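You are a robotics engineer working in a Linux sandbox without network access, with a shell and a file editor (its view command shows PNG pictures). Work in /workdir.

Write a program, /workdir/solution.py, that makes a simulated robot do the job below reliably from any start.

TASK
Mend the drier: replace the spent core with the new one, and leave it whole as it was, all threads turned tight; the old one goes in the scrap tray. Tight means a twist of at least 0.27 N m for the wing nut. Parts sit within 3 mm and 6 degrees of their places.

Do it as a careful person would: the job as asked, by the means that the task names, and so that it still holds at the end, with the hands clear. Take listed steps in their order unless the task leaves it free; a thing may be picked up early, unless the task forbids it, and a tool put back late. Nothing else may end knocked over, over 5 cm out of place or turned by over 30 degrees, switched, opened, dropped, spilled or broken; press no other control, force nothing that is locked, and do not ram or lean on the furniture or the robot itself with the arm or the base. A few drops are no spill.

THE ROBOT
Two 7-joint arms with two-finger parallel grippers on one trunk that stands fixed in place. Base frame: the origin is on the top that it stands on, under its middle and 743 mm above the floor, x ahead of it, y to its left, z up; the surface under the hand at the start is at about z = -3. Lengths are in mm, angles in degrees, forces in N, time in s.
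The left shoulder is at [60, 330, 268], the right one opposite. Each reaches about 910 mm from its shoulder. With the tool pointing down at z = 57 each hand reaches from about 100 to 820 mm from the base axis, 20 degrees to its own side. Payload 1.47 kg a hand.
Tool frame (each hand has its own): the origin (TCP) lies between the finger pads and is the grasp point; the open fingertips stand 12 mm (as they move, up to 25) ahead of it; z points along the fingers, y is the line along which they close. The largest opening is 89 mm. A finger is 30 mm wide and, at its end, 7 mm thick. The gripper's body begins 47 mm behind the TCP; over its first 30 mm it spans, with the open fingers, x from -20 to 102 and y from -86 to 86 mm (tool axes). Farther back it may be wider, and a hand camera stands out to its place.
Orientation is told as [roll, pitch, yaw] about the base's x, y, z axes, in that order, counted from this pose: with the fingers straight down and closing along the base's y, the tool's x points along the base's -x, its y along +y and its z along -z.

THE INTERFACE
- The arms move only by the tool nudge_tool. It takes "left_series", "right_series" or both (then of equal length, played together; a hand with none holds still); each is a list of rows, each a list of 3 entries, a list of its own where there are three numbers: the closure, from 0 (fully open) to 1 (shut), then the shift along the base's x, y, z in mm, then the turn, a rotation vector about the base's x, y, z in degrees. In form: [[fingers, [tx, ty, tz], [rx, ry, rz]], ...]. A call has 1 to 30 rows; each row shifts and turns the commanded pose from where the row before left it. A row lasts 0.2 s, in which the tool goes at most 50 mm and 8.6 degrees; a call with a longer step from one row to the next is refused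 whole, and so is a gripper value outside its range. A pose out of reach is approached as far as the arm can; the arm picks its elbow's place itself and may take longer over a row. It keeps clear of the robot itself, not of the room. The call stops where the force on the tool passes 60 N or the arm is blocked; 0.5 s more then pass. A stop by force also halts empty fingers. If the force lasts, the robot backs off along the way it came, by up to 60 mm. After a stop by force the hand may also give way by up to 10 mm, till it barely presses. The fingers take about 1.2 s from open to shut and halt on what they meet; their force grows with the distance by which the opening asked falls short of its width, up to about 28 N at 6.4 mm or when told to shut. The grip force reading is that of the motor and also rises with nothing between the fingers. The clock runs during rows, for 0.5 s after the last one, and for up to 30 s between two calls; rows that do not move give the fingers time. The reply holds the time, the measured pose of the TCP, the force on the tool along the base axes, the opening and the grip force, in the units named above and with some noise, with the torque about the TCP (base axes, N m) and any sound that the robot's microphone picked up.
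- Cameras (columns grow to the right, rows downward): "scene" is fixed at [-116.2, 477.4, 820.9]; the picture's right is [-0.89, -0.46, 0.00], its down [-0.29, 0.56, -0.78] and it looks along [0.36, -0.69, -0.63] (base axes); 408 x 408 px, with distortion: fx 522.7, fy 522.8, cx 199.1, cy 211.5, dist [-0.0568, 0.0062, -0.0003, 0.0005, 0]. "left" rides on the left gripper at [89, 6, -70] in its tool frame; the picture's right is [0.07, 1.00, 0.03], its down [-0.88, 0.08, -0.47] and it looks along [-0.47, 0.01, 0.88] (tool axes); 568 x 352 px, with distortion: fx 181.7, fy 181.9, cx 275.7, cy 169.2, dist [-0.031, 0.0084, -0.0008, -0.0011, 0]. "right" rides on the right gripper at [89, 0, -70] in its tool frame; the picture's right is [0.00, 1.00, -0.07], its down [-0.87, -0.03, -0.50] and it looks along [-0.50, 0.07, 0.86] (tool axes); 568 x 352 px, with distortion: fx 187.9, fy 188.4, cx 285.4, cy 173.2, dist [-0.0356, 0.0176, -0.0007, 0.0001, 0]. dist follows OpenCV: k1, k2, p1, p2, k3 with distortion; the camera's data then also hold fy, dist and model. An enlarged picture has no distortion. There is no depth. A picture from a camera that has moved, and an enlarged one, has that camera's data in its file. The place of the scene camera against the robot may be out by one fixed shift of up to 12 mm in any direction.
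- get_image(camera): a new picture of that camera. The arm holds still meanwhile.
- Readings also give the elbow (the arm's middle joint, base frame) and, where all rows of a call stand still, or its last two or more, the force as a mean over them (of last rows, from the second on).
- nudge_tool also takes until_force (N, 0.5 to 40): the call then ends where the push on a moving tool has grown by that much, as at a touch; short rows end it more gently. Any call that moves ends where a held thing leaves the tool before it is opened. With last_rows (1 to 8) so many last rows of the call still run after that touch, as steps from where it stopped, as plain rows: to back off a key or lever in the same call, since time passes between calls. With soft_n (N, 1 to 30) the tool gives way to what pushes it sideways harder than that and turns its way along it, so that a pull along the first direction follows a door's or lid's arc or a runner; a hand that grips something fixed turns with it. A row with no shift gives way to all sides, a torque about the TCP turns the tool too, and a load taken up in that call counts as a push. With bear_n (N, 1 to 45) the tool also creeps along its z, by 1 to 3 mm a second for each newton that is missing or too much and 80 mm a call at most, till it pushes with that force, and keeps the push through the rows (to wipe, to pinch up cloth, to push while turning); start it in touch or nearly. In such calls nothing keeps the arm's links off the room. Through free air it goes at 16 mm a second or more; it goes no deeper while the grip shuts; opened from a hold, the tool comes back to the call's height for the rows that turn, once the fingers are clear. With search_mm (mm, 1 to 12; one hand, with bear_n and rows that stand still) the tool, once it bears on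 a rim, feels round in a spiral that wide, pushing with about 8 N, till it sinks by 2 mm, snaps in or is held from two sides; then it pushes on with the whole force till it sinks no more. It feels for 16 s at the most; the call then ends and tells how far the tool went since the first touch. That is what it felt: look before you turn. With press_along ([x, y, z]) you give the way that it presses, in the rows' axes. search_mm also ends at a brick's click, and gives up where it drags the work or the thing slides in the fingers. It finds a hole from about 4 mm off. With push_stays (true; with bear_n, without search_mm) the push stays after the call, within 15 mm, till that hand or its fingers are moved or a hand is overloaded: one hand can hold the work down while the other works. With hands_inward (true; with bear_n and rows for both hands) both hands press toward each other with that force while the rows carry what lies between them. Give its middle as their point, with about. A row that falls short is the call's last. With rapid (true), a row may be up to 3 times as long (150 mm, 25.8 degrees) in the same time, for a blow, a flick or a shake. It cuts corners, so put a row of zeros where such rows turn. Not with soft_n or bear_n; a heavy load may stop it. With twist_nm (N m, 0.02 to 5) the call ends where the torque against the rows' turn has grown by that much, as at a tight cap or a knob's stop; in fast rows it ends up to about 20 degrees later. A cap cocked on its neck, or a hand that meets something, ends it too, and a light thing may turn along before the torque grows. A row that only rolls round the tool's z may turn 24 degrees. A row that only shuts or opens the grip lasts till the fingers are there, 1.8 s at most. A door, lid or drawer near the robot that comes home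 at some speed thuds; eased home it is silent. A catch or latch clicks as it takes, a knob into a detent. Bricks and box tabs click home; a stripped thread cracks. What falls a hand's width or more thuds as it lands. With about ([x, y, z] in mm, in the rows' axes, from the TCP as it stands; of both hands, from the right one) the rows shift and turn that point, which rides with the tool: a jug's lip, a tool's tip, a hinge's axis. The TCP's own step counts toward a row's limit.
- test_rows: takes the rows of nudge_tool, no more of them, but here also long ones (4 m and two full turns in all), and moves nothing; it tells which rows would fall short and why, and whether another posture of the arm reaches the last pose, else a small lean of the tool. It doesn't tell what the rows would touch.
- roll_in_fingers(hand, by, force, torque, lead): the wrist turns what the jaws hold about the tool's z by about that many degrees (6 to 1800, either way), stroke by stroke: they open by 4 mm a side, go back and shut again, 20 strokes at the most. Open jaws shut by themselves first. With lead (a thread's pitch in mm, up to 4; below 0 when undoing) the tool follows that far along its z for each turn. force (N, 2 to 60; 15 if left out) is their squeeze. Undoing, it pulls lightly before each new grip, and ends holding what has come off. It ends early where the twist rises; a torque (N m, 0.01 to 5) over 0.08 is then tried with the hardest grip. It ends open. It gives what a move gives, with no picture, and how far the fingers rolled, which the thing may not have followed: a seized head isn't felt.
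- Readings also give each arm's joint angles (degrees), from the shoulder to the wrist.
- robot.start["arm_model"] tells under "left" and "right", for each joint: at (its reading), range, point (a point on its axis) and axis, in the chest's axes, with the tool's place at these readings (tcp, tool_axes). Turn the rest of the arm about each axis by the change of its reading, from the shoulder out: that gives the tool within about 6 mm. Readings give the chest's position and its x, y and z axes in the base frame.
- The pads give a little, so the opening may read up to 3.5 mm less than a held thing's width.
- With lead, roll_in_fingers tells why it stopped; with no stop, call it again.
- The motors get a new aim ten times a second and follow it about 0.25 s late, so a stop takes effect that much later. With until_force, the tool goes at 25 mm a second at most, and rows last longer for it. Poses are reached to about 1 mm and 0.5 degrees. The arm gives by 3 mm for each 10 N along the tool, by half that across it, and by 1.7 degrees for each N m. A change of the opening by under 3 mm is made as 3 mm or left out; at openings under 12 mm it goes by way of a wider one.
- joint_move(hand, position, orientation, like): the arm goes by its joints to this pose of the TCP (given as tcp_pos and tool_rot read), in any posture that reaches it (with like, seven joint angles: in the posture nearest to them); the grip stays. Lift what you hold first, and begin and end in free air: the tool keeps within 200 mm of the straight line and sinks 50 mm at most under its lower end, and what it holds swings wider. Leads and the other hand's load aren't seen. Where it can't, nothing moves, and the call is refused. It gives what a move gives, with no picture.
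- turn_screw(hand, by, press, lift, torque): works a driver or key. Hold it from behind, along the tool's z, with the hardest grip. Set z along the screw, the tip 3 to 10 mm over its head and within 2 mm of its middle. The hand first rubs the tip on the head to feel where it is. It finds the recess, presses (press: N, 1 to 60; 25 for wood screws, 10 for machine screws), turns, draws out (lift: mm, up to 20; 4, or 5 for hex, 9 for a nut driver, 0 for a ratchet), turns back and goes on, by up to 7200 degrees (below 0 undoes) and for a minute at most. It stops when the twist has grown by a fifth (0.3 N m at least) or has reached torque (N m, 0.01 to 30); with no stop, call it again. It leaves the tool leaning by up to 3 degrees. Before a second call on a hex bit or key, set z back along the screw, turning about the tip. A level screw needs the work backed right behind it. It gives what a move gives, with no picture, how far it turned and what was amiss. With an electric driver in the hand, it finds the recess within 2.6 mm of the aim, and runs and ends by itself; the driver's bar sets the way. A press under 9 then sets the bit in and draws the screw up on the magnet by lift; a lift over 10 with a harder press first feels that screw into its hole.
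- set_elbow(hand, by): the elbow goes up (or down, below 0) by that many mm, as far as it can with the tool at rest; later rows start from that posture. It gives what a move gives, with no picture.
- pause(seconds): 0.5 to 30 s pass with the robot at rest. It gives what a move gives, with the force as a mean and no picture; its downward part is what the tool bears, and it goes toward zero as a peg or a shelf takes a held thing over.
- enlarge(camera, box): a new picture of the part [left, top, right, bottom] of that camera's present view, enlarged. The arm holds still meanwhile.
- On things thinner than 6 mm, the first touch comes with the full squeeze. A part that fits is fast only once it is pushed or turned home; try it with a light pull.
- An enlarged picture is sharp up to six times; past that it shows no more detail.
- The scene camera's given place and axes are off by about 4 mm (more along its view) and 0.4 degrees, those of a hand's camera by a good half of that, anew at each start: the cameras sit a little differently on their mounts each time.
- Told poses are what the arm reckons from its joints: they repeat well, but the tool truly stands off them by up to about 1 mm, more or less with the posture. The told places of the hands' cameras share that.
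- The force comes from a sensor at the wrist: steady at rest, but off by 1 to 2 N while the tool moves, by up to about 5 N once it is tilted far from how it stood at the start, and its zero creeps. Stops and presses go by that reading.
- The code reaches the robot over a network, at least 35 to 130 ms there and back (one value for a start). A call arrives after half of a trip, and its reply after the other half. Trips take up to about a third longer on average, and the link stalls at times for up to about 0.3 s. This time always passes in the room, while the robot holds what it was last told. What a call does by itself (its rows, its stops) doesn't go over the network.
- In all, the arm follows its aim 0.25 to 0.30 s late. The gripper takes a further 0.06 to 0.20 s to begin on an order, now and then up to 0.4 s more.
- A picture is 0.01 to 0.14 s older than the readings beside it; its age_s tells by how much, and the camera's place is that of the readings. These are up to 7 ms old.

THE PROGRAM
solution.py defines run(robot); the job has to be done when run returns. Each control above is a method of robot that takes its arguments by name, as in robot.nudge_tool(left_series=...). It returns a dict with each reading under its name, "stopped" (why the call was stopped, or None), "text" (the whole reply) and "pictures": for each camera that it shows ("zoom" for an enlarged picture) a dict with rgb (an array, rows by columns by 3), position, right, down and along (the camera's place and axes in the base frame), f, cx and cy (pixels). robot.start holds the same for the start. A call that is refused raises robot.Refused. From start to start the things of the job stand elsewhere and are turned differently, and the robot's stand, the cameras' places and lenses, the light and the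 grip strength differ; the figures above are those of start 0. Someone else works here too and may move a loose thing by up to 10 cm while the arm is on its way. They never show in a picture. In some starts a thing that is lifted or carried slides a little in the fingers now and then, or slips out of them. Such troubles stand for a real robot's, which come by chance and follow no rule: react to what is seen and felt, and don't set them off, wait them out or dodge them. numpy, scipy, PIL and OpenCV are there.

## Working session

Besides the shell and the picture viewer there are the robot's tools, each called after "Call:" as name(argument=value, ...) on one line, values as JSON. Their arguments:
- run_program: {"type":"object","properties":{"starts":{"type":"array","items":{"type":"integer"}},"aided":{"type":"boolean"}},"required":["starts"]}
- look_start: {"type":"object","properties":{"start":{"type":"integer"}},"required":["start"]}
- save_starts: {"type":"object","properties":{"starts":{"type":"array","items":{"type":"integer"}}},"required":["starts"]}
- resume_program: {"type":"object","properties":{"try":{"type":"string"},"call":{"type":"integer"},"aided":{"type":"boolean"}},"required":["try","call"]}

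Start 0 reads:
clock: 0.0
left_tcp_pos: [366.5, 138.5, 414.7]
left_tool_rot: [0.0, -0.1, 0.0]
left_contact_force: [-0.1, -0.1, 0.0]
left_ft_torque: [0.02, -0.02, 0.0]
left_gripper_width: 88.9
left_grasp_force: 0.0
left_joint angles: [49.1, -20.8, -12.9, 106.2, -4.6, 94.0, -143.3]
left_elbow: [32.0, 379.9, 560.1]
right_tcp_pos: [419.1, -263.7, 384.8]
right_tool_rot: [0.0, 0.0, 0.0]
right_contact_force: [-0.1, -0.1, 0.1]
right_ft_torque: [0.01, -0.01, 0.0]
right_gripper_width: 88.9
right_grasp_force: 0.0
right_joint angles: [84.3, -39.7, -47.9, 109.9, -28.6, 98.2, -140.4]
right_elbow: [82.9, -492.9, 516.0]
chest position: [-0.2, -0.0, 267.9]
chest axes: [[1.0, 0.0001, 0.0], [-0.0001, 1.0, 0.0], [0.0, 0.0, 1.0]]
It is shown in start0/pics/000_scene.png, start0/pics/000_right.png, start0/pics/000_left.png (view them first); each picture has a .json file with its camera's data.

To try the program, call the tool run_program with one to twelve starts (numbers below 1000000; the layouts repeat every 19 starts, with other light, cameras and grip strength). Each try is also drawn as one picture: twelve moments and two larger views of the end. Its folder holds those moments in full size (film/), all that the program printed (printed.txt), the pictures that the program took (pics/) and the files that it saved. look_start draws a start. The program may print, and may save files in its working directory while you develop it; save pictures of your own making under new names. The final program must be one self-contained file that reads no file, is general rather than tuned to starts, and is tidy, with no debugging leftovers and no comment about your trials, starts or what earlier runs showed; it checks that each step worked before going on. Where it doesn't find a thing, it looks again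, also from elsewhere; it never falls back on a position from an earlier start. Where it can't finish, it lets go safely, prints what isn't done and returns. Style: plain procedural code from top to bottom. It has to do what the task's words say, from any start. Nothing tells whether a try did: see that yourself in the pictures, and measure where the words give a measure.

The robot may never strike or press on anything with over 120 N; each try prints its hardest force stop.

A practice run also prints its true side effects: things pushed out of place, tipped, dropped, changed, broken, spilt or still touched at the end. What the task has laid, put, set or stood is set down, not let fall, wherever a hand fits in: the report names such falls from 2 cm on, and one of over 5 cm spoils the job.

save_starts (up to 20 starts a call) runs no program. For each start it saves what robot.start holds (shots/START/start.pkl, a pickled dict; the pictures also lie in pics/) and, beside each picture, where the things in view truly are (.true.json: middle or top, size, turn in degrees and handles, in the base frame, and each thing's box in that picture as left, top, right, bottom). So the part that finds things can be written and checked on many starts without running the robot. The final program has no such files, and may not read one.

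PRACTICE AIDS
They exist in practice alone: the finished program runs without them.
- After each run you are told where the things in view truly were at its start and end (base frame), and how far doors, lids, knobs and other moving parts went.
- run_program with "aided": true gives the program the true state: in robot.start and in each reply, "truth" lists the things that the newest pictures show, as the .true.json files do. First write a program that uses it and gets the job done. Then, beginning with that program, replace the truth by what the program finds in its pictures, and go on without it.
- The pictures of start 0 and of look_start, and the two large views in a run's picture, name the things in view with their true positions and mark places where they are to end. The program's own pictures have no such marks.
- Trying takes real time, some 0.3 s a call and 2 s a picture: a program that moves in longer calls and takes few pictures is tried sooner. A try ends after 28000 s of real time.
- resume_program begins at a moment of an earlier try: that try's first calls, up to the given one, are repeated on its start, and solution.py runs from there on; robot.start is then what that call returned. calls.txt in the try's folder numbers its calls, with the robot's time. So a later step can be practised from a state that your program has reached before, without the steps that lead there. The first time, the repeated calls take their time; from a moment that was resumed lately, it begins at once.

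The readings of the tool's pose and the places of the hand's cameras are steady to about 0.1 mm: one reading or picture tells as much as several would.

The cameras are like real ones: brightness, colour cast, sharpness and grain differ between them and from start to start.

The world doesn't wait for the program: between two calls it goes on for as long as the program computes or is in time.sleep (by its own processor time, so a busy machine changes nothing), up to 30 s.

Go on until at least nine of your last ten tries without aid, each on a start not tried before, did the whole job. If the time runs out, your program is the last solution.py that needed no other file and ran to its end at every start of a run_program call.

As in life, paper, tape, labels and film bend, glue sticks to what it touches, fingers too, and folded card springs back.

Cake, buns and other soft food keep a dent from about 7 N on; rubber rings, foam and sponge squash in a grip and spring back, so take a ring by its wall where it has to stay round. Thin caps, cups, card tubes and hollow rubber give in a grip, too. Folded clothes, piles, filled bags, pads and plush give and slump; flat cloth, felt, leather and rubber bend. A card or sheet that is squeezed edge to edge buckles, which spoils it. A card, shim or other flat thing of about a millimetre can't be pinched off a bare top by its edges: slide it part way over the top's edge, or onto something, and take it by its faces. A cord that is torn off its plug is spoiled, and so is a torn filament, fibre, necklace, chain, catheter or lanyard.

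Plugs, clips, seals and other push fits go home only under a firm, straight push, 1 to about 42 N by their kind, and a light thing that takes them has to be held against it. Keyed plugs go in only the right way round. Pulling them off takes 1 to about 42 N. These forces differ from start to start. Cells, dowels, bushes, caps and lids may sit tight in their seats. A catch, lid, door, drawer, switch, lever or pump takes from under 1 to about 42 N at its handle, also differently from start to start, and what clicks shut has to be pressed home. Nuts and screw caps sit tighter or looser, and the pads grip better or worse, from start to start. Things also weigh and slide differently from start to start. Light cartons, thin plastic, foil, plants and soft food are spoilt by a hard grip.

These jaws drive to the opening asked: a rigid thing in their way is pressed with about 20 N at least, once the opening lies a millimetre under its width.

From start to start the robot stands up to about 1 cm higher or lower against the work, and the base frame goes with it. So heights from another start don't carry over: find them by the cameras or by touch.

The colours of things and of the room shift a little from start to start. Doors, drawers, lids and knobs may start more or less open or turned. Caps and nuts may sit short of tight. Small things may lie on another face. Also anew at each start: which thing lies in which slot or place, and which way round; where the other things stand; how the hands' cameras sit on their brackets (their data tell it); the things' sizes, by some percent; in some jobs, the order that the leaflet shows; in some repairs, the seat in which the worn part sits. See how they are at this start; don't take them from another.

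```bash
cd /workdir; ls -laR . | head -50; cat start0/pics/*.json; nproc; free -g; python3 -c "import cv2, scipy, numpy; print(cv2.__version__, scipy.__version__, numpy.__version__)"; pip list 2>/dev/null
```

```text
.:
total 16
drwxr-xr-x  4 agent agent 4096 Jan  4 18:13 .
drwxr-xr-x 22 root  root  4096 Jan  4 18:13 ..
drwxr-xr-x  2 agent agent 4096 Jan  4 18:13 pics
drwxr-xr-x  3 agent agent 4096 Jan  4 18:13 start0

./pics:
total 8
drwxr-xr-x 2 agent agent 4096 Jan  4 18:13 .
drwxr-xr-x 4 agent agent 4096 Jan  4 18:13 ..

./start0:
total 12
drwxr-xr-x 3 agent agent 4096 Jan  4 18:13 .
drwxr-xr-x 4 agent agent 4096 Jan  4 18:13 ..
drwxr-xr-x 2 agent agent 4096 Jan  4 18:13 pics

./start0/pics:
total 848
drwxr-xr-x 2 agent agent   4096 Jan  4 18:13 .
drwxr-xr-x 3 agent agent   4096 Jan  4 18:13 ..
-rw-r--r-- 1 agent agent    273 Jan  1  1970 000_left.json
-rw-r--r-- 1 agent agent 299290 Jan  1  1970 000_left.png
-rw-r--r-- 1 agent agent    275 Jan  1  1970 000_right.json
-rw-r--r-- 1 agent agent 284949 Jan  1  1970 000_right.png
-rw-r--r-- 1 agent agent    275 Jan  1  1970 000_scene.json
-rw-r--r-- 1 agent agent 257101 Jan  1  1970 000_scene.png
{"position": [277.2, 144.0, 484.3], "right": [-0.0725, 0.9968, -0.031], "down": [0.879, 0.0786, 0.4703], "along": [0.4713, 0.0069, -0.8819], "f": 181.7, "cx": 275.7, "cy": 169.2, "fy": 181.9, "dist": [-0.031, 0.0084, -0.0008, -0.0011, 0], "model": "radial", "age_s": 0.029}{"position": [329.9, -264.3, 454.6], "right": [-0.0024, 0.9973, 0.0732], "down": [0.8653, -0.0346, 0.5002], "along": [0.5013, 0.0645, -0.8628], "f": 187.9, "cx": 285.4, "cy": 173.2, "fy": 188.4, "dist": [-0.0356, 0.0176, -0.0007, 0.0001, 0], "model": "radial", "age_s": 0.03}{"position": [-116.2, 477.4, 820.9], "right": [-0.8867, -0.4623, 0.0], "down": [-0.2894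, 0.555, -0.7799], "along": [0.3606, -0.6915, -0.6259], "f": 522.7, "cx": 199.1, "cy": 211.5, "fy": 522.8, "dist": [-0.0568, 0.0062, -0.0003, 0.0005, 0], "model": "radial", "age_s": 0.096}2
               total        used        free      shared  buff/cache   available
Mem:               3           0           3           0           0           3
Swap:              0           0           0
4.12.0 1.16.1 2.3.5
```

View /workdir/start0/pics/000_scene.png

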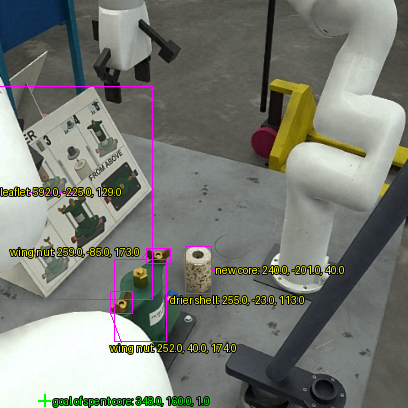

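View /workdir/start0/pics/000_right.png

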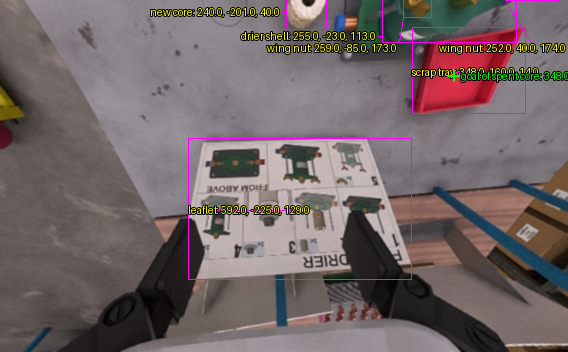

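View /workdir/start0/pics/000_left.png

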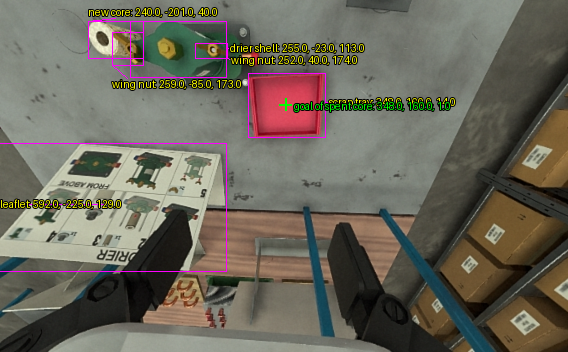

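Call:
save_starts(starts=[0,1,2,3,4,5,6,7,8,9,10,11,12,13,14,15,16,17,18])

```text
shots/0: start.pkl, pics/000_scene.true.json, pics/000_right.true.json, pics/000_left.true.json
shots/1: start.pkl, pics/000_scene.true.json, pics/000_right.true.json, pics/000_left.true.json
shots/2: start.pkl, pics/000_scene.true.json, pics/000_right.true.json, pics/000_left.true.json
shots/3: start.pkl, pics/000_scene.true.json, pics/000_right.true.json, pics/000_left.true.json
shots/4: start.pkl, pics/000_scene.true.json, pics/000_right.true.json, pics/000_left.true.json
shots/5: start.pkl, pics/000_scene.true.json, pics/000_right.true.json, pics/000_left.true.json
shots/6: start.pkl, pics/000_scene.true.json, pics/000_right.true.json, pics/000_left.true.json
shots/7: start.pkl, pics/000_scene.true.json, pics/000_right.true.json, pics/000_left.true.json
shots/8: start.pkl, pics/000_scene.true.json, pics/000_right.true.json, pics/000_left.true.json
shots/9: start.pkl, pics/000_scene.true.json, pics/000_right.true.json, pics/000_left.true.json
shots/10: start.pkl, pics/000_scene.true.json, pics/000_right.true.json, pics/000_left.true.json
shots/11: start.pkl, pics/000_scene.true.json, pics/000_right.true.json, pics/000_left.true.json
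shots/12: start.pkl, pics/000_scene.true.json, pics/000_right.true.json, pics/000_left.true.json
shots/13: start.pkl, pics/000_scene.true.json, pics/000_right.true.json, pics/000_left.true.json
shots/14: start.pkl, pics/000_scene.true.json, pics/000_right.true.json, pics/000_left.true.json
shots/15: start.pkl, pics/000_scene.true.json, pics/000_right.true.json, pics/000_left.true.json
shots/16: start.pkl, pics/000_scene.true.json, pics/000_right.true.json, pics/000_left.true.json
shots/17: start.pkl, pics/000_scene.true.json, pics/000_right.true.json, pics/000_left.true.json
shots/18: start.pkl, pics/000_scene.true.json, pics/000_right.true.json, pics/000_left.true.json
```

```bash
cd /workdir; ls -R shots | head -40; cat shots/0/pics/*.true.json
```

```text
shots:
0
1
10
11
12
13
14
15
16
17
18
2
3
4
5
6
7
8
9

shots/0:
pics
start.pkl

shots/0/pics:
000_left.json
000_left.png
000_left.true.json
000_right.json
000_right.png
000_right.true.json
000_scene.json
000_scene.png
000_scene.true.json

shots/1:
pics
start.pkl

{"time_s": 0.0, "things": [{"name": "new core", "centre": [240.0, -201.0, 40.0], "size": [53.0, 53.0, 86.0], "yaw": 95.0, "tilt": 0, "foot_top_z": [-3.0, 83.0], "box": [88, 21, 143, 58]}, {"name": "drier shell", "centre": [255.0, -23.0, 113.0], "size": [151.0, 73.0, 147.0], "yaw": -87.0, "tilt": 0, "foot_top_z": [40.0, 187.0], "box": [130, 21, 226, 77]}, {"name": "wing nut", "centre": [252.0, 40.0, 174.0], "size": [42.0, 17.0, 26.0], "yaw": -100.0, "tilt": 0, "foot_top_z": [161.0, 187.0], "box": [195, 43, 227, 58]}, {"name": "wing nut", "centre": [259.0, -85.0, 173.0], "size": [42.0, 17.0, 26.0], "yaw": -148.0, "tilt": 0, "foot_top_z": [160.0, 186.0], "box": [112, 32, 143, 65]}, {"name": "scrap tray", "top": [348.0, 160.0, 1.0], "size": [147.0, 128.0], "yaw":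 -83.0}, {"name": "leaflet", "centre": [592.0, -225.0, 129.0], "size": [418.0, 192.0, 264.0], "yaw": -90.0, "tilt": 0, "foot_top_z": [-3.0, 261.0], "box": [-15, 143, 226, 271]}, {"name": "scrap tray", "centre": [348.0, 160.0, 14.0], "size": [159.0, 140.0, 34.0], "yaw": -83.0, "tilt": 0, "foot_top_z": [-3.0, 31.0], "box": [248, 73, 325, 137]}]}{"time_s": 0.0, "things": [{"name": "new core", "centre": [240.0, -201.0, 40.0], "size": [53.0, 53.0, 86.0], "yaw": 95.0, "tilt": 0, "foot_top_z": [-3.0, 83.0], "box": [286, -7, 326, 29]}, {"name": "drier shell", "centre": [255.0, -23.0, 113.0], "size": [151.0, 73.0, 147.0], "yaw": -87.0, "tilt": 0, "foot_top_z": [40.0, 187.0], "box": [382, -14, 516, 42]}, {"name": "wing nut", "centre": [252.0, 40.0, 174.0], "size": [42.0, 17.0, 26.0], "yaw": -100.0, "tilt": 0, "foot_top_z": [161.0, 187.0], "box": [505, -19, 558, 0]}, {"name": "wing nut", "centre": [259.0, -85.0, 173.0], "size": [42.0, 17.0, 26.0], "yaw": -148.0, "tilt": 0, "foot_top_z": [160.0, 186.0], "box": [403, -8, 431, 17]}, {"name": "scrap tray", "top": [348.0, 160.0, 1.0], "size": [147.0, 128.0], "yaw": -83.0}, {"name": "leaflet", "centre": [592.0, -225.0, 129.0], "size": [418.0, 192.0, 264.0], "yaw": -90.0, "tilt": 0, "foot_top_z": [-3.0, 261.0], "box": [188, 138, 411, 279]}, {"name": "scrap tray", "centre": [348.0, 160.0, 14.0], "size": [159.0, 140.0, 34.0], "yaw": -83.0, "tilt": 0, "foot_top_z": [-3.0, 31.0], "box": [412, 27, 525, 113]}]}{"time_s": 0.0, "things": [{"name": "new core", "centre": [240.0, -201.0, 40.0], "size": [53.0, 53.0, 86.0], "yaw": 95.0, "tilt": 0, "foot_top_z": [-3.0, 83.0], "box": [185, 246, 211, 293]}, {"name": "drier shell", "centre": [255.0, -23.0, 113.0], "size": [151.0, 73.0, 147.0], "yaw": -87.0, "tilt": 0, "foot_top_z": [40.0, 187.0], "box": [114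, 259, 166, 341]}, {"name": "wing nut", "centre": [252.0, 40.0, 174.0], "size": [42.0, 17.0, 26.0], "yaw": -100.0, "tilt": 0, "foot_top_z": [161.0, 187.0], "box": [110, 291, 132, 313]}, {"name": "wing nut", "centre": [259.0, -85.0, 173.0], "size": [42.0, 17.0, 26.0], "yaw": -148.0, "tilt": 0, "foot_top_z": [160.0, 186.0], "box": [146, 248, 170, 263]}, {"name": "scrap tray", "top": [348.0, 160.0, 1.0], "size": [147.0, 128.0], "yaw": -83.0}, {"name": "leaflet", "centre": [592.0, -225.0, 129.0], "size": [418.0, 192.0, 264.0], "yaw": -90.0, "tilt": 0, "foot_top_z": [-3.0, 261.0], "box": [-5, 86, 152, 299]}, {"name": "scrap tray", "centre": [348.0, 160.0, 14.0], "size": [159.0, 140.0, 34.0], "yaw": -83.0, "tilt": 0, "foot_top_z": [-3.0, 31.0]}]}
```

```bash
cd /workdir; cat > /tmp/a.py <<'E'
import json,pickle,numpy as np
from PIL import Image
for s in range(19):
    d={}
    for c in ['scene','left','right']:
        for t in json.load(open(f'shots/{s}/pics/000_{c}.true.json'))['things']:
            k=(t['name'],tuple(t.get('centre',t.get('top'))))
            d.setdefault(k,[t,[]])[1].append(c[0])
    st=pickle.load(open(f'shots/{s}/start.pkl','rb'))
    print(s, st['left_tcp_pos'],st['right_tcp_pos'],st['left_tool_rot'])
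    for k,(t,c) in sorted(d.items()):
        if 'top' in t: continue
        print('   ',k,t['size'],t['yaw'],t.get('tilt'),t.get('foot_top_z'),''.join(c))
print(st.keys()); print(st['text']); print(st['arm_model']); print({k:v for k,v in st['pictures']['left'].items() if k!='rgb'})
for g in range(3):
    rows=[]
    for s in range(g*7,min(19,g*7+7)):
        ims=[np.array(Image.open(f'shots/{s}/pics/000_{c}.png').convert('RGB')) for c in ['scene','left','right']]
        ims[0]=np.array(Image.fromarray(ims[0]).resize((352,352)))
        rows.append(np.hstack(ims))
    Image.fromarray(np.vstack(rows)).save(f'/tmp/m{g}.png')
E
python3 /tmp/a.py
```

```text
0 [366.5, 138.5, 414.7] [419.1, -263.7, 384.8] [0.0, -0.1, 0.0]
    ('drier shell', (255.0, -23.0, 113.0)) [151.0, 73.0, 147.0] -87.0 0 [40.0, 187.0] slr
    ('leaflet', (592.0, -225.0, 129.0)) [418.0, 192.0, 264.0] -90.0 0 [-3.0, 261.0] slr
    ('new core', (240.0, -201.0, 40.0)) [53.0, 53.0, 86.0] 95.0 0 [-3.0, 83.0] slr
    ('scrap tray', (348.0, 160.0, 14.0)) [159.0, 140.0, 34.0] -83.0 0 [-3.0, 31.0] slr
    ('wing nut', (252.0, 40.0, 174.0)) [42.0, 17.0, 26.0] -100.0 0 [161.0, 187.0] slr
    ('wing nut', (259.0, -85.0, 173.0)) [42.0, 17.0, 26.0] -148.0 0 [160.0, 186.0] slr
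1 [391.0, -23.3, 365.2] [365.6, -429.9, 421.3] [0.0, 0.0, 0.0]
    ('drier shell', (167.0, -75.0, 110.0)) [146.0, 71.0, 142.0] -84.0 0 [39.0, 181.0] slr
    ('leaflet', (433.0, -306.0, 126.0)) [407.0, 187.0, 257.0] -80.0 0 [-3.0, 255.0] slr
    ('new core', (63.0, -168.0, 39.0)) [51.0, 51.0, 83.0] -174.0 0 [-3.0, 81.0] slr
    ('scrap tray', (312.0, 83.0, 15.0)) [140.0, 151.0, 35.0] -92.0 0 [-3.0, 32.0] slr
    ('wing nut', (161.0, -15.0, 167.0)) [41.0, 16.0, 25.0] -84.0 0 [154.0, 179.0] slr
    ('wing nut', (173.0, -135.0, 167.0)) [41.0, 16.0, 25.0] -84.0 0 [154.0, 179.0] slr
2 [373.0, 118.9, 374.5] [352.5, -170.8, 432.0] [0.0, 0.0, 0.0]
    ('drier shell', (266.0, -28.0, 109.0)) [149.0, 72.0, 145.0] -97.0 0 [36.0, 181.0] slr
    ('new core', (382.0, -66.0, 36.0)) [52.0, 52.0, 85.0] 81.0 0 [-6.0, 79.0] slr
    ('scrap tray', (356.0, 223.0, 11.0)) [159.0, 143.0, 35.0] -102.0 0 [-6.0, 29.0] slr
    ('wing nut', (259.0, -89.0, 166.0)) [41.0, 17.0, 26.0] -97.0 0 [154.0, 179.0] slr
    ('wing nut', (273.0, 33.0, 166.0)) [41.0, 17.0, 26.0] -97.0 0 [154.0, 179.0] slr
3 [388.9, 52.3, 333.2] [306.6, -242.3, 439.6] [0.1, -0.1, 0.1]
    ('drier shell', (347.0, -80.0, 110.0)) [145.0, 70.0, 141.0] -83.0 0 [39.0, 180.0] slr
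    ('new core', (333.0, -217.0, 39.0)) [51.0, 51.0, 83.0] -5.0 0 [-2.0, 80.0] slr
    ('scrap tray', (431.0, 183.0, 15.0)) [153.0, 131.0, 34.0] -74.0 0 [-2.0, 31.0] slr
    ('wing nut', (340.0, -21.0, 167.0)) [40.0, 16.0, 25.0] -65.0 0 [155.0, 179.0] slr
    ('wing nut', (354.0, -140.0, 166.0)) [40.0, 16.0, 25.0] -83.0 0 [153.0, 178.0] slr
4 [373.4, 118.4, 406.3] [333.4, -205.7, 452.6] [0.0, 0.0, 0.0]
    ('drier shell', (335.0, -53.0, 103.0)) [145.0, 71.0, 142.0] -86.0 0 [33.0, 174.0] slr
    ('new core', (450.0, 45.0, 33.0)) [51.0, 51.0, 83.0] 167.0 0 [-9.0, 74.0] slr
    ('scrap tray', (228.0, 129.0, 9.0)) [154.0, 142.0, 37.0] -40.0 0 [-9.0, 28.0] slr
    ('wing nut', (331.0, 7.0, 160.0)) [40.0, 16.0, 25.0] 7.0 0 [148.0, 172.0] slr
    ('wing nut', (340.0, -113.0, 160.0)) [40.0, 16.0, 25.0] -86.0 0 [147.0, 172.0] slr
5 [371.4, 121.6, 367.6] [364.8, -142.5, 411.8] [0.1, 0.0, -0.1]
    ('drier shell', (278.0, -36.0, 106.0)) [149.0, 72.0, 145.0] -86.0 0 [34.0, 179.0] slr
    ('leaflet', (534.0, -202.0, 126.0)) [428.0, 196.0, 270.0] -76.0 0 [-9.0, 261.0] slr
    ('new core', (121.0, -25.0, 34.0)) [52.0, 52.0, 85.0] 81.0 0 [-9.0, 76.0] slr
    ('scrap tray', (304.0, 218.0, 9.0)) [149.0, 144.0, 36.0] -71.0 0 [-9.0, 27.0] slr
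    ('wing nut', (274.0, 25.0, 166.0)) [41.0, 17.0, 25.0] -102.0 0 [154.0, 179.0] slr
    ('wing nut', (282.0, -98.0, 166.0)) [41.0, 17.0, 25.0] 42.0 0 [153.0, 178.0] slr
6 [362.5, 148.4, 411.7] [362.2, -147.1, 394.1] [0.0, 0.0, 0.1]
    ('drier shell', (306.0, -5.0, 108.0)) [146.0, 71.0, 142.0] -96.0 0 [37.0, 180.0] slr
    ('leaflet', (542.0, -288.0, 126.0)) [412.0, 189.0, 260.0] -90.0 0 [-4.0, 256.0] slr
    ('new core', (260.0, -168.0, 37.0)) [51.0, 51.0, 83.0] 17.0 0 [-4.0, 79.0] slr
    ('scrap tray', (249.0, 299.0, 14.0)) [154.0, 145.0, 37.0] -90.0 0 [-4.0, 33.0] slr
    ('wing nut', (300.0, -65.0, 166.0)) [41.0, 16.0, 25.0] -81.0 0 [154.0, 179.0] slr
    ('wing nut', (312.0, 55.0, 165.0)) [41.0, 16.0, 25.0] -96.0 0 [152.0, 177.0] slr
7 [317.1, 42.2, 391.1] [379.6, -264.0, 360.3] [0.0, 0.1, -0.1]
    ('drier shell', (275.0, -88.0, 108.0)) [144.0, 70.0, 140.0] -90.0 0 [38.0, 178.0] slr
    ('leaflet', (506.0, -259.0, 133.0)) [432.0, 198.0, 273.0] -100.0 0 [-3.0, 270.0] slr
    ('new core', (124.0, -155.0, 38.0)) [51.0, 51.0, 82.0] 23.0 0 [-3.0, 79.0] slr
    ('scrap tray', (199.0, 151.0, 14.0)) [145.0, 146.0, 34.0] -137.0 0 [-3.0, 31.0] slr
    ('wing nut', (275.0, -148.0, 164.0)) [40.0, 16.0, 25.0] -90.0 0 [152.0, 176.0] slr
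    ('wing nut', (275.0, -29.0, 166.0)) [40.0, 16.0, 25.0] 35.0 0 [153.0, 178.0] slr
8 [455.7, 77.5, 383.8] [342.5, -191.2, 352.3] [0.0, 0.1, -0.1]
    ('drier shell', (303.0, -58.0, 97.0)) [137.0, 67.0, 134.0] -97.0 0 [30.0, 164.0] slr
    ('leaflet', (431.0, -481.0, 118.0)) [401.0, 184.0, 253.0] -115.0 0 [-9.0, 244.0] slr
    ('new core', (201.0, -180.0, 30.0)) [48.0, 48.0, 78.0] -115.0 0 [-9.0, 70.0] slr
    ('scrap tray', (396.0, 208.0, 8.0)) [156.0, 142.0, 34.0] -101.0 0 [-9.0, 25.0] slr
    ('wing nut', (296.0, -115.0, 152.0)) [38.0, 15.0, 24.0] 122.0 0 [141.0, 164.0] slr
    ('wing nut', (310.0, -2.0, 151.0)) [38.0, 15.0, 24.0] -158.0 0 [140.0, 163.0] slr
9 [385.3, 69.9, 439.4] [335.3, -319.4, 372.0] [0.0, 0.0, 0.0]
    ('drier shell', (245.0, -89.0, 108.0)) [143.0, 69.0, 139.0] -89.0 0 [38.0, 177.0] slr
    ('leaflet', (466.0, -427.0, 132.0)) [427.0, 196.0, 270.0] -100.0 0 [-3.0, 267.0] slr
    ('new core', (83.0, -137.0, 38.0)) [50.0, 50.0, 82.0] 137.0 0 [-3.0, 79.0] slr
    ('wing nut', (244.0, -30.0, 164.0)) [40.0, 16.0, 24.0] -157.0 0 [152.0, 176.0] slr
    ('wing nut', (245.0, -148.0, 163.0)) [40.0, 16.0, 24.0] -89.0 0 [151.0, 175.0] slr
10 [390.6, -29.6, 332.9] [373.3, -419.3, 420.9] [0.0, 0.0, 0.0]
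    ('drier shell', (152.0, -111.0, 110.0)) [145.0, 70.0, 141.0] -97.0 0 [39.0, 180.0] slr
    ('leaflet', (380.0, -367.0, 124.0)) [402.0, 184.0, 254.0] -117.0 0 [-3.0, 251.0] slr
    ('new core', (46.0, -218.0, 39.0)) [51.0, 51.0, 83.0] -98.0 0 [-3.0, 80.0] slr
    ('scrap tray', (138.0, 148.0, 15.0)) [147.0, 135.0, 34.0] -66.0 0 [-3.0, 32.0] slr
    ('wing nut', (144.0, -171.0, 168.0)) [40.0, 16.0, 25.0] 113.0 0 [155.0, 180.0] slr
    ('wing nut', (159.0, -52.0, 166.0)) [40.0, 16.0, 25.0] -97.0 0 [153.0, 178.0] slr
11 [388.8, 45.2, 314.4] [285.8, -267.4, 414.0] [0.0, 0.0, -0.1]
    ('drier shell', (245.0, -95.0, 95.0)) [133.0, 65.0, 130.0] -93.0 0 [30.0, 160.0] slr
    ('leaflet', (457.0, -477.0, 125.0)) [421.0, 193.0, 266.0] -93.0 0 [-8.0, 258.0] slr
    ('new core', (96.0, -220.0, 30.0)) [47.0, 47.0, 76.0] -114.0 0 [-8.0, 68.0] slr
    ('scrap tray', (304.0, 161.0, 10.0)) [161.0, 150.0, 37.0] -90.0 0 [-8.0, 28.0] slr
    ('wing nut', (242.0, -150.0, 148.0)) [37.0, 15.0, 23.0] -27.0 0 [136.0, 159.0] slr
    ('wing nut', (249.0, -40.0, 146.0)) [37.0, 15.0, 23.0] -93.0 0 [135.0, 158.0] slr
12 [353.7, 169.0, 424.4] [373.5, -116.9, 364.5] [0.0, 0.0, 0.1]
    ('drier shell', (325.0, 8.0, 104.0)) [140.0, 68.0, 136.0] -86.0 0 [36.0, 172.0] slr
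    ('leaflet', (534.0, -286.0, 123.0)) [403.0, 185.0, 255.0] -107.0 0 [-4.0, 251.0] slr
    ('new core', (445.0, 14.0, 36.0)) [49.0, 49.0, 80.0] 29.0 0 [-4.0, 76.0] slr
    ('scrap tray', (445.0, 299.0, 13.0)) [151.0, 135.0, 34.0] -63.0 0 [-4.0, 30.0] slr
    ('wing nut', (321.0, 66.0, 158.0)) [39.0, 16.0, 24.0] -86.0 0 [146.0, 170.0] slr
    ('wing nut', (329.0, -50.0, 159.0)) [39.0, 16.0, 24.0] -78.0 0 [147.0, 171.0] slr
13 [373.5, 117.7, 445.0] [359.6, -153.5, 443.1] [0.0, 0.0, 0.0]
    ('drier shell', (282.0, -25.0, 100.0)) [139.0, 67.0, 135.0] -94.0 0 [32.0, 168.0] slr
    ('new core', (147.0, -220.0, 32.0)) [49.0, 49.0, 79.0] -79.0 0 [-7.0, 72.0] slr
    ('wing nut', (278.0, -83.0, 154.0)) [39.0, 16.0, 24.0] -94.0 0 [142.0, 166.0] slr
    ('wing nut', (285.0, 32.0, 154.0)) [39.0, 16.0, 24.0] -94.0 0 [142.0, 166.0] slr
14 [379.4, 94.1, 343.9] [326.2, -216.1, 375.5] [0.0, 0.1, 0.0]
    ('drier shell', (254.0, -97.0, 108.0)) [144.0, 70.0, 140.0] -92.0 0 [38.0, 178.0] slr
    ('leaflet', (420.0, -275.0, 131.0)) [424.0, 194.0, 268.0] -93.0 0 [-3.0, 265.0] slr
    ('new core', (100.0, -42.0, 38.0)) [51.0, 51.0, 82.0] 151.0 0 [-3.0, 79.0] slr
    ('scrap tray', (262.0, 138.0, 14.0)) [157.0, 151.0, 34.0] -106.0 0 [-3.0, 31.0] slr
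    ('wing nut', (252.0, -156.0, 165.0)) [40.0, 16.0, 25.0] -69.0 0 [153.0, 178.0] slr
    ('wing nut', (256.0, -37.0, 164.0)) [40.0, 16.0, 25.0] -92.0 0 [152.0, 176.0] slr
15 [318.1, 40.4, 415.7] [292.4, -260.9, 442.8] [-0.1, 0.0, 0.1]
    ('drier shell', (333.0, -104.0, 113.0)) [150.0, 73.0, 146.0] -85.0 0 [40.0, 186.0] slr
    ('leaflet', (522.0, -329.0, 121.0)) [391.0, 179.0, 247.0] -93.0 0 [-3.0, 244.0] slr
    ('new core', (253.0, -313.0, 40.0)) [53.0, 53.0, 86.0] -24.0 0 [-3.0, 83.0] slr
    ('scrap tray', (421.0, 125.0, 14.0)) [143.0, 141.0, 35.0] -99.0 0 [-3.0, 32.0] slr
    ('wing nut', (328.0, -43.0, 173.0)) [42.0, 17.0, 26.0] 106.0 0 [160.0, 186.0] slr
    ('wing nut', (339.0, -166.0, 171.0)) [42.0, 17.0, 26.0] -85.0 0 [158.0, 184.0] slr
16 [384.3, 77.6, 374.6] [317.3, -228.9, 385.6] [0.0, 0.1, 0.1]
    ('drier shell', (275.0, -93.0, 108.0)) [148.0, 72.0, 145.0] -91.0 0 [35.0, 180.0] slr
    ('leaflet', (533.0, -299.0, 130.0)) [435.0, 200.0, 275.0] -97.0 0 [-7.0, 268.0] slr
    ('new core', (259.0, -305.0, 35.0)) [52.0, 52.0, 85.0] -72.0 0 [-7.0, 78.0] slr
    ('scrap tray', (334.0, 187.0, 11.0)) [162.0, 133.0, 35.0] -94.0 0 [-7.0, 28.0] slr
    ('wing nut', (274.0, -154.0, 165.0)) [41.0, 17.0, 25.0] -91.0 0 [153.0, 178.0] slr
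    ('wing nut', (277.0, -31.0, 168.0)) [41.0, 17.0, 25.0] -133.0 0 [155.0, 180.0] slr
17 [319.3, 26.9, 365.7] [299.0, -252.9, 434.7] [0.0, 0.0, -0.1]
    ('drier shell', (216.0, -118.0, 109.0)) [146.0, 71.0, 142.0] -85.0 0 [38.0, 180.0] slr
    ('new core', (393.0, -138.0, 38.0)) [51.0, 51.0, 83.0] 68.0 0 [-4.0, 79.0] slr
    ('scrap tray', (367.0, 108.0, 14.0)) [148.0, 135.0, 37.0] -59.0 0 [-4.0, 33.0] slr
    ('wing nut', (211.0, -58.0, 168.0)) [41.0, 16.0, 25.0] 124.0 0 [155.0, 180.0] slr
    ('wing nut', (221.0, -179.0, 165.0)) [41.0, 16.0, 25.0] -85.0 0 [153.0, 178.0] slr
18 [319.2, 30.4, 366.5] [379.0, -351.4, 393.2] [-0.1, -0.1, 0.1]
    ('drier shell', (305.0, -125.0, 102.0)) [144.0, 70.0, 140.0] -94.0 0 [31.0, 172.0] slr
    ('leaflet', (463.0, -528.0, 131.0)) [447.0, 205.0, 282.0] -108.0 0 [-10.0, 272.0] slr
    ('new core', (458.0, -107.0, 31.0)) [51.0, 51.0, 82.0] 72.0 0 [-10.0, 72.0] slr
    ('scrap tray', (223.0, 170.0, 7.0)) [162.0, 136.0, 33.0] -104.0 0 [-10.0, 24.0] slr
    ('wing nut', (300.0, -184.0, 157.0)) [40.0, 16.0, 25.0] -94.0 0 [145.0, 170.0] slr
    ('wing nut', (309.0, -65.0, 158.0)) [40.0, 16.0, 25.0] 148.0 0 [146.0, 170.0] slr
dict_keys(['stopped', 'text', 'clock', 'left_tcp_pos', 'left_tool_rot', 'left_contact_force', 'left_ft_torque', 'left_gripper_width', 'left_grasp_force', 'left_joint angles', 'left_elbow', 'right_tcp_pos', 'right_tool_rot', 'right_contact_force', 'right_ft_torque', 'right_gripper_width', 'right_grasp_force', 'right_joint angles', 'right_elbow', 'chest position', 'chest axes', 'pictures', 'arm_model'])
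clock: 0.0
left_tcp_pos: [319.2, 30.4, 366.5]
left_tool_rot: [-0.1, -0.1, 0.1]
left_contact_force: [-0.1, 0.0, 0.0]
left_ft_torque: [0.0, -0.02, 0.01]
left_gripper_width: 88.8
left_grasp_force: 0.1
left_joint angles: [35.2, -16.0, 11.7, 110.3, 3.2, 85.2, -133.8]
left_elbow: [28.0, 338.8, 564.0]
right_tcp_pos: [379.0, -351.4, 393.2]
right_tool_rot: [-0.1, -0.1, -0.2]
right_contact_force: [0.2, 0.1, 0.0]
right_ft_torque: [-0.01, 0.03, 0.0]
right_gripper_width: 88.8
right_grasp_force: 0.0
right_joint angles: [73.4, -51.0, -41.6, 114.0, -32.6, 106.0, -145.5]
right_elbow: [35.0, -534.9, 483.1]
chest position: [-0.1, 0.0, 267.9]
chest axes: [[1.0, 0.0001, 0.0], [-0.0001, 1.0, 0.0], [0.0, 0.0, 1.0]]
{'left': {'at': [35.17, -15.97, 11.68, 110.32, 3.21, 85.22, -133.79], 'range': [[-175.0, 175.0], [-116.0, 118.0], [-175.0, 175.0], [-3.0, 181.0], [-175.0, 175.0], [-95.0, 178.0], [-175.0, 175.0]], 'point': [[60.0, 330.0, 0.0], [60.0, 330.0, 0.0], [-5.9, 376.4, 281.7], [28.4, 339.3, 295.9], [266.1, 85.5, 345.2], [266.1, 85.5, 345.2], [318.9, 30.6, 248.3]], 'axis': [[0.0, 0.0, -1.0], [0.576, 0.8174, 0.0], [0.2249, -0.1585, -0.9614], [0.7232, 0.6884, 0.0557], [-0.6904, 0.7188, 0.0813], [0.7212, 0.6927, -0.0001], [-0.0014, 0.0015, 1.0]], 'slides': [False, False, False, False, False, False, False], 'tcp': [319.1, 30.3, 98.5], 'tool_axes': [[-1.0, -0.001, -0.0014], [-0.001, 1.0, -0.0015], [0.0014, -0.0015, -1.0]]}, 'right': {'at': [73.4, -51.03, -41.57, 114.0, -32.62, 106.03, -145.52], 'range': [[-175.0, 175.0], [-116.0, 118.0], [-175.0, 175.0], [-3.0, 181.0], [-175.0, 175.0], [-95.0, 178.0], [-175.0, 175.0]], 'point': [[60.0, -330.0, 0.0], [60.0, -330.0, 0.0], [-5.1, -548.3, 184.3], [35.4, -534.6, 214.8], [315.9, -393.5, 372.1], [315.9, -393.5, 372.1], [378.8, -351.0, 275.1]], 'axis': [[0.0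, 0.0, 1.0], [-0.9583, 0.2857, 0.0], [-0.2221, -0.7451, 0.6289], [-0.5978, 0.6136, 0.5159], [0.794, 0.5418, 0.2757], [-0.563, 0.8264, -0.0028], [0.0012, -0.0026, -1.0]], 'slides': [False, False, False, False, False, False, False], 'tcp': [379.0, -351.4, 125.3], 'tool_axes': [[-1.0, 0.0037, -0.0012], [0.0037, 1.0, -0.0026], [0.0012, -0.0026, -1.0]]}}
{'position': array([230.8,  32.1, 435.6]), 'right': array([-0.0298,  0.9974, -0.066 ]), 'down': array([0.8887, 0.0568, 0.4549]), 'along': array([ 0.4575, -0.0452, -0.8881]), 'f': 218.1, 'cx': 268.0, 'cy': 177.5, 'fy': 218.1, 'dist': array([-0.0143, -0.0037, -0.0001, -0.0011,  0.    ]), 'model': 'radial', 'age_s': 0.039}
```

View /tmp/m0.png

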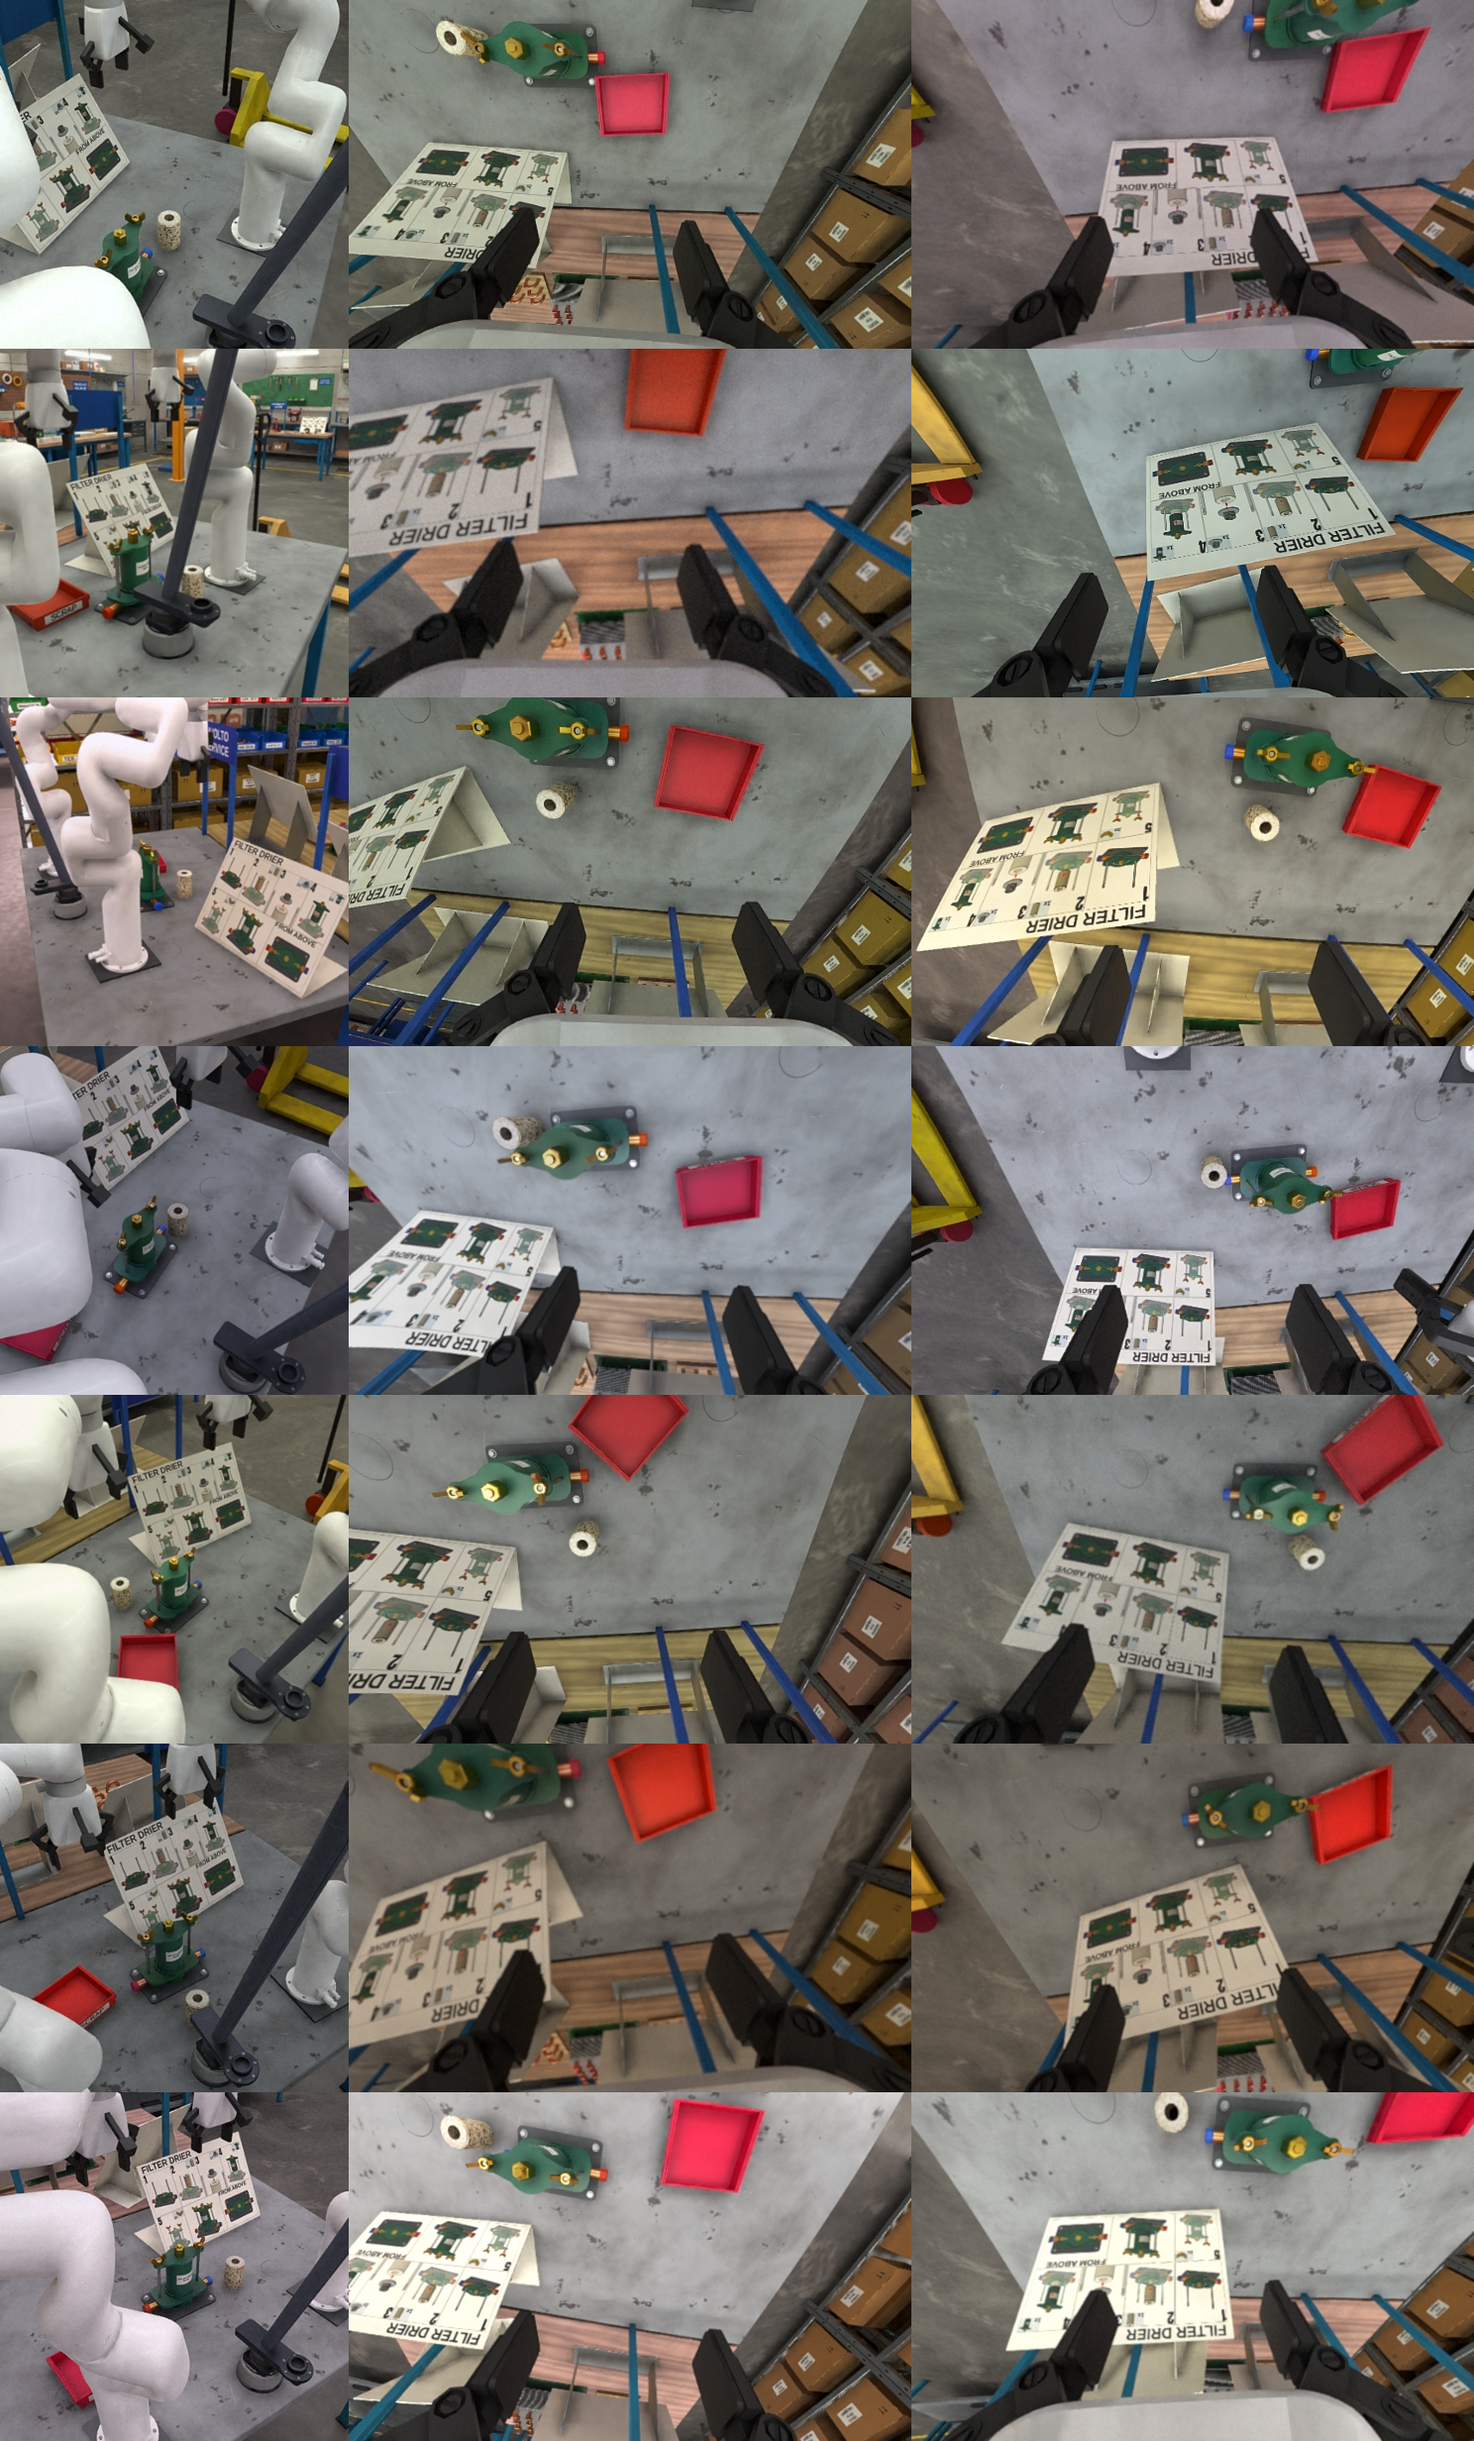

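```bash
cd /workdir; cat > solution.py <<'E'
import numpy as np, pickle
from PIL import Image
from scipy.spatial.transform import Rotation as Ro
def run(robot):
    print(robot.start.get('truth'))
    print([a for a in dir(robot)])
    def z(cam,box,name):
        r=robot.enlarge(camera=cam,box=box)
        p=r['pictures']['zoom']
        print(name,p['rgb'].shape,{k:v for k,v in p.items() if k!='rgb'}, r['text'])
        Image.fromarray(p['rgb']).save(name+'.png')
    z('scene',[100,60,290,260],'leaf')
    z('scene',[120,90,200,170],'leaf1')
    z('scene',[180,70,260,150],'leaf2')
    z('scene',[220,60,300,140],'leaf3')
    z('scene',[145,160,225,240],'leaf4')
    z('scene',[140,185,260,305],'drier')
    r=robot.nudge_tool(left_series=[[0,[-20,-10,0],[0,0,0]]]*6)
    print(r['text'], r.keys(), r['pictures'].keys())
    r=robot.get_image(camera='left')
    print(r['text'], r.keys(), r['pictures'].keys())
E
```

```text
(no output)
```

Call:
run_program(starts=[5], aided=true)

```text
start 5: the program ran to its end; ended at 3 s after 8 calls; force stops 0; side effects: none; picture: runs/002_start5/film.png
truly, at the start (base frame, mm): new core middle [121.0, -25.0, 34.0], turned 81.0 degrees; drier shell middle [278.0, -36.0, 106.0], turned -86.0 degrees; wing nut middle [274.0, 25.0, 166.0], turned -102.0 degrees; wing nut middle [282.0, -98.0, 166.0], turned 42.0 degrees; scrap tray top [304.0, 218.0, -5.0], turned -71.0 degrees; leaflet middle [534.0, -202.0, 126.0], turned -76.0 degrees; scrap tray middle [304.0, 218.0, 9.0], turned -71.0 degrees
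truly, at the end (base frame, mm): new core middle [121.0, -25.0, 34.0], turned 81.0 degrees; drier shell middle [278.0, -36.0, 106.0], turned -86.0 degrees; wing nut middle [274.0, 25.0, 166.0], turned -102.0 degrees; wing nut middle [282.0, -98.0, 166.0], turned 42.0 degrees; scrap tray top [304.0, 218.0, -5.0], turned -71.0 degrees; leaflet middle [534.0, -202.0, 126.0], turned -76.0 degrees; scrap tray middle [304.0, 218.0, 9.0], turned -71.0 degrees
408, 3) {'position': array([-386.5,  314.2,  884.2]), 'right': array([-0.4919, -0.8707,  0.    ]), 'down': array([-0.59  ,  0.3333, -0.7354]), 'along': array([ 0.6403, -0.3617, -0.6777]), 'f': 2573.9, 'cx': 134.9, 'cy': 684.5, 'age_s': 0.033} 5.07 times; it has an f, cx and cy of its own
leaf3 (408, 408, 3) {'position': array([-386.5,  314.2,  884.2]), 'right': array([-0.4919, -0.8707,  0.    ]), 'down': array([-0.59  ,  0.3333, -0.7354]), 'along': array([ 0.6403, -0.3617, -0.6777]), 'f': 2563.4, 'cx': -68.5, 'cy': 733.7, 'age_s': 0.034} 5.05 times; it has an f, cx and cy of its own
leaf4 (408, 408, 3) {'position': array([-386.5,  314.2,  884.2]), 'right': array([-0.4919, -0.8707,  0.    ]), 'down': array([-0.59  ,  0.3333, -0.7354]), 'along': array([ 0.6403, -0.3617, -0.6777]), 'f': 2584.4, 'cx': 313.2, 'cy': 226.9, 'age_s': 0.044} 5.09 times; it has an f, cx and cy of its own
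drier (408, 408, 3) {'position': array([-386.5,  314.2,  884.2]), 'right': array([-0.4919, -0.8707,  0.    ]), 'down': array([-0.59  ,  0.3333, -0.7354]), 'along': array([ 0.6403, -0.3617, -0.6777]), 'f': 1721.8, 'cx': 225.7, 'cy': 66.4, 'age_s': 0.065} 3.39 times; it has an f, cx and cy of its own
clock: 3.1
left_tcp_pos: [250.9, 61.9, 367.4]
left_tool_rot: [0.2, -0.1, -0.1]
left_contact_force: [0.2, -0.1, 0.1]
left_ft_torque: [0.02, 0.03, -0.01]
left_gripper_width: 88.8
left_grasp_force: 0.0
left_joint angles: [61.4, -28.3, -4.9, 120.5, -2.5, 87.7, -122.9]
left_elbow: [19.9, 414.0, 551.0]
right_tcp_pos: [364.8, -142.5, 411.7]
right_tool_rot: [0.0, 0.1, -0.1]
right_contact_force: [0.0, 0.1, -0.1]
right_ft_torque: [-0.01, -0.01, 0.0]
right_gripper_width: 88.8
right_grasp_force: 0.1
right_joint angles: [60.5, -22.9, -21.4, 107.2, -8.1, 94.2, -139.9]
right_elbow: [43.1, -399.0, 556.9]
left joints allow a turn about the tool's z of: [60.0, -350.0]
chest position: [0.1, 0.2, 267.9]
chest axes: [[1.0, 0.0, 0.0], [0.0, 1.0, 0.0], [0.0, 0.0, 1.0]] dict_keys(['stopped', 'text', 'clock', 'left_tcp_pos', 'left_tool_rot', 'left_contact_force', 'left_ft_torque', 'left_gripper_width', 'left_grasp_force', 'left_joint angles', 'left_elbow', 'right_tcp_pos', 'right_tool_rot', 'right_contact_force', 'right_ft_torque', 'right_gripper_width', 'right_grasp_force', 'right_joint angles', 'right_elbow', "left joints allow a turn about the tool's z of", 'chest position', 'chest axes', 'truth', 'pictures']) dict_keys([])
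taken dict_keys(['stopped', 'text', 'taken', 'truth', 'pictures']) dict_keys(['left'])
```

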